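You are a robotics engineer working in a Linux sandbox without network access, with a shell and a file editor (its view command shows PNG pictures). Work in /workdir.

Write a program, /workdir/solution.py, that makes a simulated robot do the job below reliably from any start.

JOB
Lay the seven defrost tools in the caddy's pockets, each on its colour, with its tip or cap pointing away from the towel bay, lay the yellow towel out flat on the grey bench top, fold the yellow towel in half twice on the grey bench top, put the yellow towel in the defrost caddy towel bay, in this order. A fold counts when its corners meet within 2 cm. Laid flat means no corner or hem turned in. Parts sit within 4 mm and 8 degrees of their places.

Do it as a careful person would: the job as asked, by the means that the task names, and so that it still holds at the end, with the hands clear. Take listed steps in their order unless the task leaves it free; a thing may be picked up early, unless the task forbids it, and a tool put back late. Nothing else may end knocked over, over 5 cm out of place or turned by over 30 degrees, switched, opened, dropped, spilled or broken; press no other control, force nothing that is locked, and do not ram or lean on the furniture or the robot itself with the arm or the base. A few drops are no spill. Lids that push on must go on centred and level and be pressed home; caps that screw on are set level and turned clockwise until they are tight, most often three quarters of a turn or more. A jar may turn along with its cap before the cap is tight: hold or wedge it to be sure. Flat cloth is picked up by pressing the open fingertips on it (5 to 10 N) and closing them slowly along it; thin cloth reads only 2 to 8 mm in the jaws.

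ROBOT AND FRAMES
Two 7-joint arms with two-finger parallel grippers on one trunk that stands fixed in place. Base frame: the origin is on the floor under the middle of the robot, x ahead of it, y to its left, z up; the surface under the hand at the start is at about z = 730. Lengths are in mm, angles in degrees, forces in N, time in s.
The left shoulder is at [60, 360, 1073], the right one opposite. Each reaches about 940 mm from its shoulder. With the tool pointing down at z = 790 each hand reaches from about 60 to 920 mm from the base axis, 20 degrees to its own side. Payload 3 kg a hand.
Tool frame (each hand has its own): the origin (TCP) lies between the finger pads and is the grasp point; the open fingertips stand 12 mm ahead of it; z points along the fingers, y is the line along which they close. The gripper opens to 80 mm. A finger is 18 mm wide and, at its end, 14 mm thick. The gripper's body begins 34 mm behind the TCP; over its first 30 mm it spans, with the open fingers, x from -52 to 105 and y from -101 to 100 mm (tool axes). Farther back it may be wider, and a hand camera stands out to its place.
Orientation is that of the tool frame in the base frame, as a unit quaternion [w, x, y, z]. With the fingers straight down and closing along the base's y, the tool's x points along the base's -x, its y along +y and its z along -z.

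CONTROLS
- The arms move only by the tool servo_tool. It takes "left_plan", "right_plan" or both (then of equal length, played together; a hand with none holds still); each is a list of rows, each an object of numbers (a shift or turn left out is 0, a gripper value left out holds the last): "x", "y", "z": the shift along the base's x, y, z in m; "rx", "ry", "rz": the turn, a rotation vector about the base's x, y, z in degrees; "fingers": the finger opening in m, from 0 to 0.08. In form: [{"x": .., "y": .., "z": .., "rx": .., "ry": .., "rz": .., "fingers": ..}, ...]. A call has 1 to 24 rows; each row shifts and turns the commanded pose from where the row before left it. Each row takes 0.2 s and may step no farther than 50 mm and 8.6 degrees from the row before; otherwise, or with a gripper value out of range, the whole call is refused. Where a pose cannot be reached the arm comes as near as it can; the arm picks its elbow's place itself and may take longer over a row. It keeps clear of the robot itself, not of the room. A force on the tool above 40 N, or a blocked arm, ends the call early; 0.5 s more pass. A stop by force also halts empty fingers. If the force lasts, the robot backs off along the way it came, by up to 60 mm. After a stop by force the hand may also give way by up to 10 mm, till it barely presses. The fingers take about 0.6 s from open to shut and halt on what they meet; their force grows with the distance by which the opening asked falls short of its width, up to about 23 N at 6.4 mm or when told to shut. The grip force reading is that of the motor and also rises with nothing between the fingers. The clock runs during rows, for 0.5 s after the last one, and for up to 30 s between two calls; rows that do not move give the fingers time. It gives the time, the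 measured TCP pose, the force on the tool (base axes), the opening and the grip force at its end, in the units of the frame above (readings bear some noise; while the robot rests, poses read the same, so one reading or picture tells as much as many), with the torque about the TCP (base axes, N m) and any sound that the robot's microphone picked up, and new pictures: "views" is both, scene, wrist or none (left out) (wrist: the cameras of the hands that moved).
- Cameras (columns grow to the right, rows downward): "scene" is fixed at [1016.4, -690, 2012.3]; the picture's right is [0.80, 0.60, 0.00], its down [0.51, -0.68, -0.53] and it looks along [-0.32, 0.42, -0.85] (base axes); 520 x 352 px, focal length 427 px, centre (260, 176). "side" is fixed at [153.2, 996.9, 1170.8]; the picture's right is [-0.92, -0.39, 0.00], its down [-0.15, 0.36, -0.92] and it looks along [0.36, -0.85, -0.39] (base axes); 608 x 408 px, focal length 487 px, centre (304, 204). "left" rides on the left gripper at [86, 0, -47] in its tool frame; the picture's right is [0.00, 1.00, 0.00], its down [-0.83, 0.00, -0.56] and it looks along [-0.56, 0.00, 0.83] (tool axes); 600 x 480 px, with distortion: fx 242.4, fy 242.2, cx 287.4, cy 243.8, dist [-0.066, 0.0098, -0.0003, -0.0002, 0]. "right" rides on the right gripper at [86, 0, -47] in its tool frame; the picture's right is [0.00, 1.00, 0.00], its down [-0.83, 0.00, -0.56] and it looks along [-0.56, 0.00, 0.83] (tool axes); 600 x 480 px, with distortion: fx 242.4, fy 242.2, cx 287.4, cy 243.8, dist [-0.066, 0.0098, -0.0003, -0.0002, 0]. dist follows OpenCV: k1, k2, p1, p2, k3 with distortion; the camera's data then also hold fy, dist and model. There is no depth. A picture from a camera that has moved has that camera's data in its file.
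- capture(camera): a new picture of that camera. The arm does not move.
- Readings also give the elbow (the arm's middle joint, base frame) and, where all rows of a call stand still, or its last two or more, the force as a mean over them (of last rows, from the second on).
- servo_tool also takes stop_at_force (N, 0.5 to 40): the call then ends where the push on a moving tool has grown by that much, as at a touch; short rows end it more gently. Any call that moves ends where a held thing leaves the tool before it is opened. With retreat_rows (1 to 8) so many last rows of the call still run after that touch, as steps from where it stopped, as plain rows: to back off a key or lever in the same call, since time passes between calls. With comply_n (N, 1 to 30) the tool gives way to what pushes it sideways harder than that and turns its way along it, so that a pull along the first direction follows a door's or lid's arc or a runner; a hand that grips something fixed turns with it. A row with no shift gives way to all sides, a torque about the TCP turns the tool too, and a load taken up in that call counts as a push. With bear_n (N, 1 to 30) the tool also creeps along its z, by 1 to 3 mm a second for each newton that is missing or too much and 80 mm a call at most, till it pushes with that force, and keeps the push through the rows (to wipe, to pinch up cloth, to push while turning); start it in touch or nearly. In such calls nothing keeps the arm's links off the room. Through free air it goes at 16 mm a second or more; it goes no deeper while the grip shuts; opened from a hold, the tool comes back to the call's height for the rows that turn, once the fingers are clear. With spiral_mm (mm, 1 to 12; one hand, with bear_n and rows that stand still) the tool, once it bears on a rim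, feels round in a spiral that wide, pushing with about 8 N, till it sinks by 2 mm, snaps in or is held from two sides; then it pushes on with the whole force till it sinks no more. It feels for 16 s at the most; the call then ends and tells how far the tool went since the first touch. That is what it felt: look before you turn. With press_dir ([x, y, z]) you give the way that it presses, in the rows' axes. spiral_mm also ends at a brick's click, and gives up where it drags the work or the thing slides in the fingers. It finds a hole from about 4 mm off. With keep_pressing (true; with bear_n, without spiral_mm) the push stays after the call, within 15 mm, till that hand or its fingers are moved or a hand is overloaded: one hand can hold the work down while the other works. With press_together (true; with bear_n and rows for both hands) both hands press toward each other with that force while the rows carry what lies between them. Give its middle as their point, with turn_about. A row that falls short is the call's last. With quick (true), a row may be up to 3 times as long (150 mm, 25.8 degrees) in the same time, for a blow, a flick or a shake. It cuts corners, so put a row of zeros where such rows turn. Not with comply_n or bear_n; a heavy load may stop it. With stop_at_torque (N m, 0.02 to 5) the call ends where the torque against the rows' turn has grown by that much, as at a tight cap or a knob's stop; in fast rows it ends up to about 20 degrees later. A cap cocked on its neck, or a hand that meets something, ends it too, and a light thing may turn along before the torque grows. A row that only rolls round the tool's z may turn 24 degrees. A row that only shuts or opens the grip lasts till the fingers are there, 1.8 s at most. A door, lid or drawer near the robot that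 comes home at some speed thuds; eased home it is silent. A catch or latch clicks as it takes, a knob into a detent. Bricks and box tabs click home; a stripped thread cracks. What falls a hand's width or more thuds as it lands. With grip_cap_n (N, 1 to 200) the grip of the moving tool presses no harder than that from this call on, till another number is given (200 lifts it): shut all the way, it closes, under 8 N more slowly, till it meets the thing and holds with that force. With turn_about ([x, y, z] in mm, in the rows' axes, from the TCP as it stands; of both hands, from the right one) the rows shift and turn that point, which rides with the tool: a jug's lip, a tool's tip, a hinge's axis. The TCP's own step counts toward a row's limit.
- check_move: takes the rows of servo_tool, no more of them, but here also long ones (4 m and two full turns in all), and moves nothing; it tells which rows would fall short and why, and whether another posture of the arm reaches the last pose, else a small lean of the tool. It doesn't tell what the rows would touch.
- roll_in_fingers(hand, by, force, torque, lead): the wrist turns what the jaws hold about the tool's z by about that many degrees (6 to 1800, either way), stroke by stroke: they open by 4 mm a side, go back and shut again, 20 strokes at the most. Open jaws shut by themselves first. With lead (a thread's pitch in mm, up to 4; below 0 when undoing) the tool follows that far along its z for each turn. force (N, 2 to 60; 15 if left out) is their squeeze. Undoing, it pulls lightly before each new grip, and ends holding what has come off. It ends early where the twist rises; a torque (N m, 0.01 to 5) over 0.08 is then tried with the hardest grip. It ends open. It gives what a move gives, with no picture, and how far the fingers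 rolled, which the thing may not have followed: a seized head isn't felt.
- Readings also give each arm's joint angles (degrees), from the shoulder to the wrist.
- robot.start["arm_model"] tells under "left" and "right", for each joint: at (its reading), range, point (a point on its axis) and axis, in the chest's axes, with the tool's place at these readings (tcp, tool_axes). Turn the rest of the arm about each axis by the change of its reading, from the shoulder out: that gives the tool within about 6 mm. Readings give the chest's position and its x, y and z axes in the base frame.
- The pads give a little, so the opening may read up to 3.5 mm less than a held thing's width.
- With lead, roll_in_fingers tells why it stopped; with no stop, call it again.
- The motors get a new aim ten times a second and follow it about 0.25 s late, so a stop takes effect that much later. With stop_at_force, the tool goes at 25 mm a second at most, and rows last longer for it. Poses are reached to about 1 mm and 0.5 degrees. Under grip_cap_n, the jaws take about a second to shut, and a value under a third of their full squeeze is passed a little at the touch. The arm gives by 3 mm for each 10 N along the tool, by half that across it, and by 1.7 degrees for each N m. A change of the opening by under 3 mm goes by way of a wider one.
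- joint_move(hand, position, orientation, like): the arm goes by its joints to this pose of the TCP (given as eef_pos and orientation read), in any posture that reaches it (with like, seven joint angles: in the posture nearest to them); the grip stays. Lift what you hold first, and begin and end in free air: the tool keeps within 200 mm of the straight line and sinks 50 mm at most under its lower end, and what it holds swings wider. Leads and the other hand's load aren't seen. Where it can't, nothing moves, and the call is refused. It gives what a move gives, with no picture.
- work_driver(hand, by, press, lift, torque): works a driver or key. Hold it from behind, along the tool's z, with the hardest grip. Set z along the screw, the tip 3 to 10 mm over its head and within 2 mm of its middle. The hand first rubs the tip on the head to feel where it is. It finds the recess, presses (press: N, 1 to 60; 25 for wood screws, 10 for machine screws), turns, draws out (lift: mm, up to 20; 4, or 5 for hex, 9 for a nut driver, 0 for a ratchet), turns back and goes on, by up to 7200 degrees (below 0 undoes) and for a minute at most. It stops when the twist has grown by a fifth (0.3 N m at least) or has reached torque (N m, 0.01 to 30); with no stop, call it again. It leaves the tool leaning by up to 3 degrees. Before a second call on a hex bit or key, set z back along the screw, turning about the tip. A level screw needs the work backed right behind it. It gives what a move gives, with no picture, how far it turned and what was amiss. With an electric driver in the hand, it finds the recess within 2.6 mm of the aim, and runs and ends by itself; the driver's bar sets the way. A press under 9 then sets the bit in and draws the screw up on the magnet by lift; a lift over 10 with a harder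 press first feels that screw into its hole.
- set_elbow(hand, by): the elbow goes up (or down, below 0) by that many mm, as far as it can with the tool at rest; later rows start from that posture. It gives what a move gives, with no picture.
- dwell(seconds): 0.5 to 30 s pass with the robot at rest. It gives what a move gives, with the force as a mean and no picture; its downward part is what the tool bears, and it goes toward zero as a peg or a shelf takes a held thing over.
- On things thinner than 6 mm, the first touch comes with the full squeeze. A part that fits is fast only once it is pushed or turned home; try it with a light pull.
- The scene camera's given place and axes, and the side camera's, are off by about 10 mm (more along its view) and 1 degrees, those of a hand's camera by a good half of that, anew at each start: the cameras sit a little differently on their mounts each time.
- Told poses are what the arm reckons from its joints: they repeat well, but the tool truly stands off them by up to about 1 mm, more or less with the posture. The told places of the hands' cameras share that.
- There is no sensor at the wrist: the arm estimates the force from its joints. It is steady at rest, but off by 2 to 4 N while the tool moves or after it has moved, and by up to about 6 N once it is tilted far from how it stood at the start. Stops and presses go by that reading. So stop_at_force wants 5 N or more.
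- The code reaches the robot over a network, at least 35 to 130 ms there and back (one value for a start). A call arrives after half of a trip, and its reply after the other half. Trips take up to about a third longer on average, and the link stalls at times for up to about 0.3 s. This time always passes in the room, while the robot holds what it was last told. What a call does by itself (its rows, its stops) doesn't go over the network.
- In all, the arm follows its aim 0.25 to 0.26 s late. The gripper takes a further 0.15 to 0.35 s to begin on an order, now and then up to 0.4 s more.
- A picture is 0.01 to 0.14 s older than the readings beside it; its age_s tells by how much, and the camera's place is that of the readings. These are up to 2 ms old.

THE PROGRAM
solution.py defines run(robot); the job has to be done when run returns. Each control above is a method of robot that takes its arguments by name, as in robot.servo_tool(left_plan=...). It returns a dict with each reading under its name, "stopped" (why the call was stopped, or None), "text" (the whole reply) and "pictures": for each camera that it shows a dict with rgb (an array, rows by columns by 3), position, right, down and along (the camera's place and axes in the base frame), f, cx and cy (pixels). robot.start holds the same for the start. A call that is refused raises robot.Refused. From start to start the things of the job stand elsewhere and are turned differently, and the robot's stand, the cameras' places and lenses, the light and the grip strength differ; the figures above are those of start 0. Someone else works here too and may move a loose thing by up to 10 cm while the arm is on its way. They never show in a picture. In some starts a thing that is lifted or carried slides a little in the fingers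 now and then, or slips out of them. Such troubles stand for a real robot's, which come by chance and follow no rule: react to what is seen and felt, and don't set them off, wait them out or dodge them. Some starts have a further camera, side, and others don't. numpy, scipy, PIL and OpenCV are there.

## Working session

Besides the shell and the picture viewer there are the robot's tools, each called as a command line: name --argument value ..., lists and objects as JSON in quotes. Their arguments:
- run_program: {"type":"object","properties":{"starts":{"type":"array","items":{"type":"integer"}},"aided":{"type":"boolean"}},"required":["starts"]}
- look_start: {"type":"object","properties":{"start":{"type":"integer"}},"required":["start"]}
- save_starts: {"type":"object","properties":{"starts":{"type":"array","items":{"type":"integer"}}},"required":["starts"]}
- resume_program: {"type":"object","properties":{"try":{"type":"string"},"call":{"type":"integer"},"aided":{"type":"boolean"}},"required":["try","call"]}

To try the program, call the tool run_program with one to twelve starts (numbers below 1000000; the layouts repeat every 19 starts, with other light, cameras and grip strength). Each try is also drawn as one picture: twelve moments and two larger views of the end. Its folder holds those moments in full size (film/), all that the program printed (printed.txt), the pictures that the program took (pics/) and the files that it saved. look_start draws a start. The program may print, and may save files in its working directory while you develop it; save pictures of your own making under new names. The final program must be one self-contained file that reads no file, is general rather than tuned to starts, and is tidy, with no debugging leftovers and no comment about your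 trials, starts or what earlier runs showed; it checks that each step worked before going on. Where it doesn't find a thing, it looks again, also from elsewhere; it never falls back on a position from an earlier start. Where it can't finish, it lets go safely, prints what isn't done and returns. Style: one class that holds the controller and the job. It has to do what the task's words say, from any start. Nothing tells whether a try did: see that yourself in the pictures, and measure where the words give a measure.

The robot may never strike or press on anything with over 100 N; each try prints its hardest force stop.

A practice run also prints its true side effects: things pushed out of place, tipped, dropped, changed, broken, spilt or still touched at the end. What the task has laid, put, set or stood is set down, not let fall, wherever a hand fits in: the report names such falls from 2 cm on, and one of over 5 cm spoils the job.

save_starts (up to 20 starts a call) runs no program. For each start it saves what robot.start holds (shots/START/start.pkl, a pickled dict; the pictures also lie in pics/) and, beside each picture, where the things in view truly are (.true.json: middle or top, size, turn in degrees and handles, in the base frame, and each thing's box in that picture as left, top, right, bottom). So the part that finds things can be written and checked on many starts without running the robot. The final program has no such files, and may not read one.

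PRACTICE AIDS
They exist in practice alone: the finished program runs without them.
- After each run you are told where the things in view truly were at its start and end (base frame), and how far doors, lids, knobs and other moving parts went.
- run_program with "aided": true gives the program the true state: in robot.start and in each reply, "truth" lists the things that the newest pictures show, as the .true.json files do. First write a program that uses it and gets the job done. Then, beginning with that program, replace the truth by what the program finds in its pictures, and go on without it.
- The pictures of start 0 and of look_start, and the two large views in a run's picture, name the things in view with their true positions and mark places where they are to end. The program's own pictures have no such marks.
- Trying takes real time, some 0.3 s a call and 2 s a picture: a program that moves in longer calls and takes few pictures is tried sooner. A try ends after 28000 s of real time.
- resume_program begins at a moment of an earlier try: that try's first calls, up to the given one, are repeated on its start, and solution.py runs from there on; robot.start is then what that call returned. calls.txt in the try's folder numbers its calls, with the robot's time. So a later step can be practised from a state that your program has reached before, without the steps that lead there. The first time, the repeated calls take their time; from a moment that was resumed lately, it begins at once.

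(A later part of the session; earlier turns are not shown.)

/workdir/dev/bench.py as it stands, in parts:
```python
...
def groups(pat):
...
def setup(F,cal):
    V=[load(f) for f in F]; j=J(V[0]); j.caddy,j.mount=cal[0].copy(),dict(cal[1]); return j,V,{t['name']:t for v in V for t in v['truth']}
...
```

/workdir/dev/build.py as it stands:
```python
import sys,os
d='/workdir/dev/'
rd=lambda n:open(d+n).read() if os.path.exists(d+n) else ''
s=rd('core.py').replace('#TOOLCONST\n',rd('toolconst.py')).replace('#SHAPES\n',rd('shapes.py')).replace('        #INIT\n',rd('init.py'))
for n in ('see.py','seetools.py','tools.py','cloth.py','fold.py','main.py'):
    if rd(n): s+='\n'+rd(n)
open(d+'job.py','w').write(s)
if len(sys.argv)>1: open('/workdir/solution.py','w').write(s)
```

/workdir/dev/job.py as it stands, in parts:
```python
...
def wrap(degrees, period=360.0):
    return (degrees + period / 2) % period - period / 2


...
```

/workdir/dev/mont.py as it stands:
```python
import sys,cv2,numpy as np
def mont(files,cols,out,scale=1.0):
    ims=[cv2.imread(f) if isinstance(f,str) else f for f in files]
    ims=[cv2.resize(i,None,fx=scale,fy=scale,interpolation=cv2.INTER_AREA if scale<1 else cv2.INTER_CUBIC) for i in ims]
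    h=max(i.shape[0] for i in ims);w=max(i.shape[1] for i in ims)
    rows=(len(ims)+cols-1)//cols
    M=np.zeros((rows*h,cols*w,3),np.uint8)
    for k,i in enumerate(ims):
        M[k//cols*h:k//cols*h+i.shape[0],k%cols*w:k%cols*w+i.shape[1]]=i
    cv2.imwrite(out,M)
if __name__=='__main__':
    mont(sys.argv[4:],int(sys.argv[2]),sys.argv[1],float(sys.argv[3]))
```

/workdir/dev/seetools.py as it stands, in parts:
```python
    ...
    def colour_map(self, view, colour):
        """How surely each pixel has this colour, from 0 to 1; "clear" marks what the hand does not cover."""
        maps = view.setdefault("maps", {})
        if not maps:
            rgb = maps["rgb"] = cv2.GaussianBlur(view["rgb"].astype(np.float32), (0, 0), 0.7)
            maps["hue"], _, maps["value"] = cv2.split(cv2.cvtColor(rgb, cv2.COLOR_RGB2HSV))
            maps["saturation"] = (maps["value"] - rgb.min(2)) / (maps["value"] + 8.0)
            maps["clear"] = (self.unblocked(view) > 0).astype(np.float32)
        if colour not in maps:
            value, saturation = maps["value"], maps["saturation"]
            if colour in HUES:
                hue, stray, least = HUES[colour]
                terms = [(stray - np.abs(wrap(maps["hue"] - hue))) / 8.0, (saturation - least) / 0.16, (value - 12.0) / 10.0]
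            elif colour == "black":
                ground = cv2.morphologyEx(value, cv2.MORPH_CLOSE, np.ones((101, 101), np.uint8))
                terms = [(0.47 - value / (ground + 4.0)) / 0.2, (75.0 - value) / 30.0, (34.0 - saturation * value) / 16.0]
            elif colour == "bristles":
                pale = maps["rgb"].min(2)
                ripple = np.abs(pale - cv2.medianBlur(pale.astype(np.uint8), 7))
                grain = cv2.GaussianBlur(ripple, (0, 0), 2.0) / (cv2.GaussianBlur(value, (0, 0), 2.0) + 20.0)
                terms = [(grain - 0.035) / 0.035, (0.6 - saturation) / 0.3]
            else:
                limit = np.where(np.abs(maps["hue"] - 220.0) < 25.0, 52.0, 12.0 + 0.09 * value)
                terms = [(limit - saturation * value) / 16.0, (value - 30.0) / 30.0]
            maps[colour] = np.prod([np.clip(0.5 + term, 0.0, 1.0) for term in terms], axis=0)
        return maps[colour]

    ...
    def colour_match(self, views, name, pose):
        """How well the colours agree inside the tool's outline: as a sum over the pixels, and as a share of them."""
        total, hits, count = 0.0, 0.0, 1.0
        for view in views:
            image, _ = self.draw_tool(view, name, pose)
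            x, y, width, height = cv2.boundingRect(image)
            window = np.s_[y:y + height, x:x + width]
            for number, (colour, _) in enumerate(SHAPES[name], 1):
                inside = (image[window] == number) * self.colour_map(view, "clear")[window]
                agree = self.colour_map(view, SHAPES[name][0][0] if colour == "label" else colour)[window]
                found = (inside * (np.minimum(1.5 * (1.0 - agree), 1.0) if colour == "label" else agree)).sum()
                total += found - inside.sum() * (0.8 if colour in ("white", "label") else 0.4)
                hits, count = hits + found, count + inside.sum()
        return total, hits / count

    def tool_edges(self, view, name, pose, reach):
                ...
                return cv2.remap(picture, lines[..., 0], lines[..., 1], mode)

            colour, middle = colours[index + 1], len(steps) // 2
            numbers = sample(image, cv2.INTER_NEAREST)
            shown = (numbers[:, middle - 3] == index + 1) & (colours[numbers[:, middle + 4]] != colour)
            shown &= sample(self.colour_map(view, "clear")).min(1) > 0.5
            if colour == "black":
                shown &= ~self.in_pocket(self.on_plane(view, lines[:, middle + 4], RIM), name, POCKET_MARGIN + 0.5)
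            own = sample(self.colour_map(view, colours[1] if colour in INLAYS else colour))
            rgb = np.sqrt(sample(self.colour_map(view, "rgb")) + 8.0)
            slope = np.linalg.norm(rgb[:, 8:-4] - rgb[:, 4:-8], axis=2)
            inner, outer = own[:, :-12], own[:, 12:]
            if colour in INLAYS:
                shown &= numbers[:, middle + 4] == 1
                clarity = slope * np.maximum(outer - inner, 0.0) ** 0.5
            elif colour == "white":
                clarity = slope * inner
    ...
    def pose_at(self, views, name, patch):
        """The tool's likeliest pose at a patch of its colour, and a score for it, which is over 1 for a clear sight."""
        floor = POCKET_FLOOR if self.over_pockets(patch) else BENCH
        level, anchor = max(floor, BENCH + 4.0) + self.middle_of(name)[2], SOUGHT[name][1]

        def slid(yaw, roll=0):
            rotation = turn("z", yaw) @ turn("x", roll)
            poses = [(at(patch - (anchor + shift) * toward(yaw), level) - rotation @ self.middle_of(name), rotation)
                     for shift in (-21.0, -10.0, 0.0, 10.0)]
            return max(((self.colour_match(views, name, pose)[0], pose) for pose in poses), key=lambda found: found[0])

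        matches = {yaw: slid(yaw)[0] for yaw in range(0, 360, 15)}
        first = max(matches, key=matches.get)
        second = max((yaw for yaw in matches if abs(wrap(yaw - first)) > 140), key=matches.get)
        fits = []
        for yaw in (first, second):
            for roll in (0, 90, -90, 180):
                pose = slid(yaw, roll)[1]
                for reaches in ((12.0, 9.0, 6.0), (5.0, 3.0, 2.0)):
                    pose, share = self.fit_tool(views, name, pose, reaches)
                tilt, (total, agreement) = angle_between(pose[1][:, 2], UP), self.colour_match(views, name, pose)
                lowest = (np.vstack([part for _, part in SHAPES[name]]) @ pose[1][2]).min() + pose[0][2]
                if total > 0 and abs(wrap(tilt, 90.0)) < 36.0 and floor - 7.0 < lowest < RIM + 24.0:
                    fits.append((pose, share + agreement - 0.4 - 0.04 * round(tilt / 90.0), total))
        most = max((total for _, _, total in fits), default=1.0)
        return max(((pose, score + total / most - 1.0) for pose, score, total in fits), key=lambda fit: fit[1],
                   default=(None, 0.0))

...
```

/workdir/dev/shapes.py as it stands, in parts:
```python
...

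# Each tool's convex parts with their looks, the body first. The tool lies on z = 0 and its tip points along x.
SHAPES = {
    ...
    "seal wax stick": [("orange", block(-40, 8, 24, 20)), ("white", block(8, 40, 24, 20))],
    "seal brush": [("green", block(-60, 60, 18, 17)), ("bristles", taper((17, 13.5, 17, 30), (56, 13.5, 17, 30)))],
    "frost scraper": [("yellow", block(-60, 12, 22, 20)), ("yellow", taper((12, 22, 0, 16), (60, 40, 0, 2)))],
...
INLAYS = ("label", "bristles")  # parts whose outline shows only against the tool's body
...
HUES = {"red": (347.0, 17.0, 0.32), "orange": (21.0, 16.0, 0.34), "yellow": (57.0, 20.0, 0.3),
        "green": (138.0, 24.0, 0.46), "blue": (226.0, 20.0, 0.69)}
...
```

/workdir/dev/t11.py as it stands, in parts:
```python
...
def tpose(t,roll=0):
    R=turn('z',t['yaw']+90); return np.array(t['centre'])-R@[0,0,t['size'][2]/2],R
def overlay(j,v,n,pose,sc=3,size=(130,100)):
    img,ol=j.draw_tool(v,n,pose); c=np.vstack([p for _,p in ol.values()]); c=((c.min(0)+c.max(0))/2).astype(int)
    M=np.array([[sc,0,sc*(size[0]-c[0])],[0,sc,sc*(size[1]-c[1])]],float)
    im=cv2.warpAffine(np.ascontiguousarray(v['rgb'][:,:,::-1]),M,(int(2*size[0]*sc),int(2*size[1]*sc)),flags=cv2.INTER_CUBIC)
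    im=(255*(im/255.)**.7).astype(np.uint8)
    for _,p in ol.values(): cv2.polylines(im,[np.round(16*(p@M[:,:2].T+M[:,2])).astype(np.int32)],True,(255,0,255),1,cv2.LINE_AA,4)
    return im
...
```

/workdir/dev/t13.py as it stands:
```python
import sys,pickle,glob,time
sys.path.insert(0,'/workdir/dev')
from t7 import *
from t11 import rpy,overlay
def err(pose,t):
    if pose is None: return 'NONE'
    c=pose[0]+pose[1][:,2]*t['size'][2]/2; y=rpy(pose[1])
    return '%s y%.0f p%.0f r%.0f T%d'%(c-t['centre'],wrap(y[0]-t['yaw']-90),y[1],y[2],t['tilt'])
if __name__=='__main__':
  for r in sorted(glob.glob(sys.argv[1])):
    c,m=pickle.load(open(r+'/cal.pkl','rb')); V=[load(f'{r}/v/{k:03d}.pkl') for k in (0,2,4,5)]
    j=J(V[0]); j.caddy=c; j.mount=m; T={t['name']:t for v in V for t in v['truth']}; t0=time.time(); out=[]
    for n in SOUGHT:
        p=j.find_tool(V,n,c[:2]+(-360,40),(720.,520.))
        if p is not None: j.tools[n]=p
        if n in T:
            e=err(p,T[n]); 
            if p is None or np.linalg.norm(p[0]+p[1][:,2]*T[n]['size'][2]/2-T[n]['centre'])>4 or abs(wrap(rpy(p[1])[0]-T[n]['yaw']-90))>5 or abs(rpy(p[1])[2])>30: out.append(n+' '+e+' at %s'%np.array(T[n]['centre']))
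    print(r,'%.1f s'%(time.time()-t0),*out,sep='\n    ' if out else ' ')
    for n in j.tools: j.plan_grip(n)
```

View /workdir/dev/m1.png

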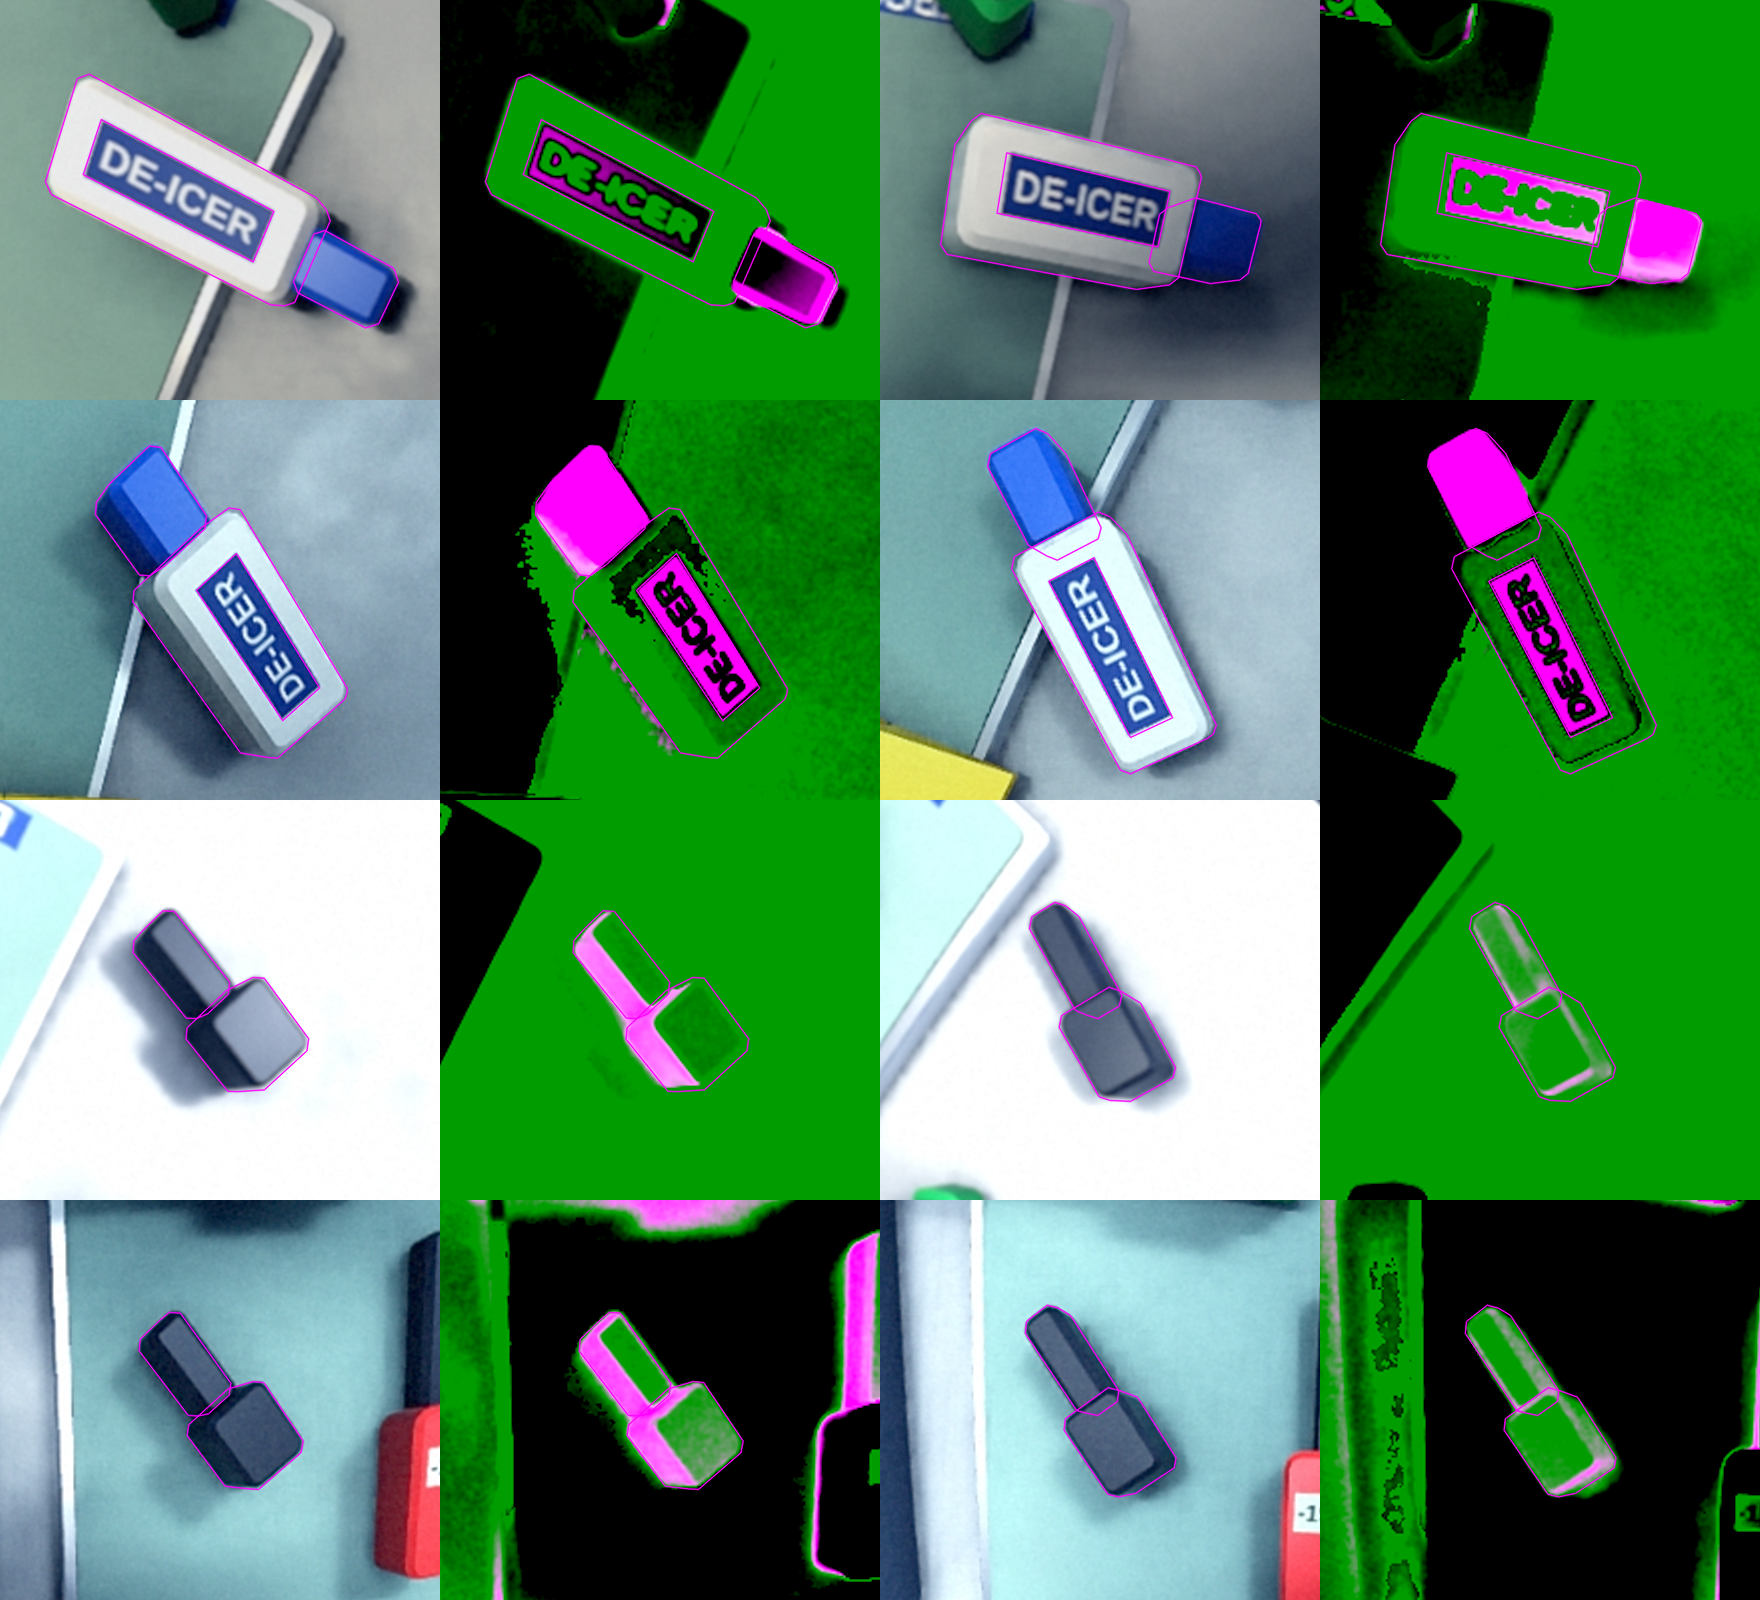

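```bash
cd /workdir/dev; python3 - <<'E'
s=open('shapes.py').read()
s=s.replace('"label"','"textured"').replace('"bristles", taper','"textured", taper')
s=s.replace('''INLAYS = ("textured", "bristles")  # parts whose outline shows only against the tool's body
''','')
s=s.replace("# Each tool's convex parts with their looks, the body first. The tool lies on z = 0 and its tip points along x.","# Each tool's convex parts with their colours, the body first; labels and bristles count as \"textured\".\n# The tool lies on z = 0 and its tip points along x.")
open('shapes.py','w').write(s)
s=open('seetools.py').read()
a=s.index('            value, saturation = maps["value"]'); b=s.index('            maps[colour] = np.prod')
s=s[:a]+'''            value, saturation = maps["value"], maps["saturation"]
            chroma = value * saturation
            if colour in HUES:
                hue, stray, least = HUES[colour]
                terms = [(stray - np.abs(wrap(maps["hue"] - hue))) / 8.0, (value - 12.0) / 10.0,
                         np.maximum((saturation - least) / 0.16, (chroma - 85.0) / 30.0)]
            elif colour == "black":
                ground = cv2.morphologyEx(value, cv2.MORPH_CLOSE, np.ones((101, 101), np.uint8))
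                terms = [(0.42 + ground / 2500.0 - value / (ground + 4.0)) / 0.24, (32.0 + 0.06 * value - chroma) / 16.0]
            elif colour == "textured":
                pale = maps["rgb"].min(2)
                ripple = cv2.GaussianBlur(np.abs(pale - cv2.medianBlur(pale.astype(np.uint8), 7)), (0, 0), 2.0)
                terms = [ripple / (cv2.GaussianBlur(value, (0, 0), 2.0) + 20.0) / 0.035 - 1.0]
            else:
                limit = 14.0 + 0.12 * value + 28.0 * np.clip(1.5 - np.abs(maps["hue"] - 215.0) / 30.0, 0.0, 1.0)
                terms = [(limit - chroma) / 16.0, (value - 30.0) / 30.0]
'''+s[b:]
a=s.index('                agree = self.colour_map'); b=s.index('                hits, count = hits')
s=s[:a]+'''                found = (inside * self.colour_map(view, colour)[window]).sum()
                total += found - inside.sum() * (0.75 if colour == "white" else 0.4)
'''+s[b:]
s=s.replace('colour in INLAYS','colour == "textured"').replace("score + total / most - 1.0","score + 0.5 * (total / most - 1.0)")
open('seetools.py','w').write(s)
E
python3 build.py; cd ..; (time python3 dev/bench.py 'runs/027_*' ins;python3 dev/bench.py 'runs/027_*' che) > /tmp/ins.txt 2>&1 & (time python3 dev/bench.py 'runs/027_*' sur) > /tmp/sur.txt 2>&1; wait; cat /tmp/ins.txt /tmp/sur.txt
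```

```text
027_start23 55 seal brush [-42.4   0.2   2.1 179.7  27.1] [-178.3    0.1   27.1] T0 0.64 0.88
027_start25 44 seal brush [-0.2 -0.1  3.9 -0.1  4.4] [-88.1  -3.9  -2. ] T0 0.61 0.86
door wedge         11 [-0.1  0.2 -0.   0.3 -0.4] [0.6 0.5 0.5 1.1 3.1] share [75. 93.] [91. 97.]
drain bung         11 [-0.1  0.1  1.2  0.2  2. ] [0.5 0.6 0.3 0.4 1.6] share [72. 45.] [80. 83.]
de-icer spray      12 [-0.3  0.1  0.4 -0.1  1.4] [0.5 0.5 0.4 0.4 1. ] share [71. 90.] [81. 92.]
probe thermometer  12 [ 0.   0.   0.7 -0.1  0.9] [0.5 0.4 0.3 0.5 1. ] share [65. 72.] [80. 89.]
seal wax stick     12 [-0.2  0.2 -0.2  0.   2. ] [0.6 0.4 0.6 0.3 3.8] share [74. 75.] [82. 94.]
frost scraper      5 [-0.5  0.6  0.3 -0.1  1.6] [1.2 0.3 0.9 0.2 1.7] share [77. 90.] [87. 96.]
seal brush         10 [-0.6  0.   0.2  0.4  2.2] [0.4 0.5 0.9 0.5 1.1] share [64. 82.] [72. 90.]

real	0m23.726s
user	0m23.199s
sys	0m0.245s
027_start24 25 drain bung [ 0.2 -0.4  0.9 -0.3  0.6] [-0.3 -0.5  0.3] T0 0.88 0.99
door wedge         11 [-0.1  0.4  0.7  0.1  0.9] [0.7 0.5 0.2 0.5 0.4] share [61. 88.] [78. 94.]
drain bung         8 [ 0.5  0.1  0.8 -0.2  0.5] [0.5 0.5 0.4 0.5 0.1] share [78. 93.] [87. 97.]
de-icer spray      12 [0.1 0.2 0.7 0.  0.9] [0.6 0.5 0.3 0.4 0.2] share [66. 81.] [75. 86.]
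probe thermometer  12 [ 0.1  0.3  0.9 -0.1  0.6] [0.8 0.5 0.3 0.6 0.3] share [62. 85.] [68. 88.]
seal wax stick     12 [-0.1  0.2  0.2  0.   1. ] [0.5 0.6 0.4 0.4 0.5] share [58. 84.] [73. 90.]
frost scraper      5 [ 0.1  0.9  1.4 -0.1  0.8] [1.2 0.6 0.8 0.4 0.3] share [55. 96.] [58. 97.]
seal brush         11 [0.3 1.  1.7 0.5 1.8] [1.  0.9 0.9 0.6 0.7] share [37. 80.] [60. 87.]
027_start19 11 seal brush NONE [326.0, 402.0, 739.0]
027_start23 11 seal brush [-0.7 -1.8  7.  -0.3  1.7] [ 1.7 -1.6 -0.4] T0 0.72 0.81
027_start23 11 frost scraper [-1.2  0.2  3.6 -0.7  1.9] [90.3  1.2 -1.6] T0 0.80 0.89
027_start24 11 seal brush [  -4.8    2.8   -4.8 -178.1   85.1] [-129.1    2.3   92.1] T7 0.70 0.73
027_start25 11 frost scraper [-2.3  0.4  6.  -1.   8.1] [87.   3.8 -7.1] T0 0.75 0.89
027_start25 11 drain bung NONE [274.0, 360.0, 741.0]
027_start26 11 door wedge NONE [336.0, 295.0, 750.0]
027_start26 11 drain bung [ 496.6 -140.3   11.8 -109.9   81.7] [ 86.1 -19.8  90.7] T9 0.44 0.96
027_start28 11 frost scraper [-2.8  1.7  5.9 -0.9  3.8] [86.1  2.5 -2.8] T0 0.69 0.72
027_start30 11 seal wax stick [  0.2  -0.8  -1.6   0.3 -24.8] [-5.7  0.8 -1. ] T26 0.74 0.95
027_start32 11 seal brush [-1.6  0.9  4.   1.7  2. ] [94.7 -2.   0.1] T0 0.63 0.89
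027_start34 11 de-icer spray NONE [450.0, 423.0, 745.0]
027_start34 11 seal brush [-2.2  0.2 -0.6  0.1 12. ] [ 86.1  -1.7 -11.9] T0 0.82 0.91
027_start35 11 door wedge [ -0.3  -0.6  -1.4   6.  -21.1] [140.   -1.5   2.4] T24 0.77 0.97
027_start36 11 seal wax stick NONE [381.0, 373.0, 740.0]
027_start36 11 frost scraper [-1.   1.5  5.1 -0.6  5.6] [89.4  2.5 -5. ] T0 0.80 0.97
027_start37 11 seal brush NONE [331.0, 458.0, 745.0]
probe thermometer  12 [-0.   0.   0.2 -0.   0.5] [0.5 0.5 0.6 0.5 1.6] share [79. 83.] [86. 93.]
de-icer spray      11 [-0.5  0.1  0.6 -0.4  2.6] [0.7 0.6 0.6 0.6 1.5] share [66. 95.] [82. 97.]
seal wax stick     10 [-0.3  0.1 -0.1  0.   2.3] [0.6 0.5 0.5 0.4 1.8] share [77. 85.] [86. 94.]
frost scraper      8 [-0.2  0.1  0.7 -0.2  2.3] [0.8 0.6 1.5 0.4 1.3] share [80. 88.] [86. 95.]
door wedge         10 [-0.2  0.2  0.   0.2  1.2] [0.8 0.6 0.8 0.5 2.1] share [77. 90.] [90. 93.]
drain bung         10 [-0.1  0.4  0.6  0.2  2.1] [0.6 0.7 0.5 0.5 1.9] share [74. 57.] [86. 84.]
seal brush         6 [-0.8 -0.2  0.7 -0.4  4.2] [0.9 0.6 0.8 0.8 5.1] share [56. 80.] [75. 85.]

real	0m54.230s
user	0m52.683s
sys	0m1.003s
```

```bash
cd /workdir; cat > dev/t18.py <<'E'
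from bench import *
from mont import mont
ims=[]
for r,k,tag,F,cal in groups('runs/027_*'):
    if tag in('ins frost scraper','held frost scraper','check frost scraper') and r[-2:] in('19','23','26','30','32') and len(ims)<10:
        j,V,T=setup(F,cal); n=tag.split(' ',1)[1]; t=T[n]
        for v in V: ims.append(overlay(j,v,n,tpose(t),2.0,(95,95)))
for r,k,tag,F,cal in groups('runs/027_*'):
    if tag in('check seal brush','held seal brush') and len(ims)<20:
        j,V,T=setup(F,cal); n=tag.split(' ',1)[1]; t=T[n]
        for v in V: ims.append(overlay(j,v,n,tpose(t),2.0,(95,95)))
mont(ims,5,'dev/m1.png',1)
E
python3 dev/t18.py
```

```text
(no output)
```

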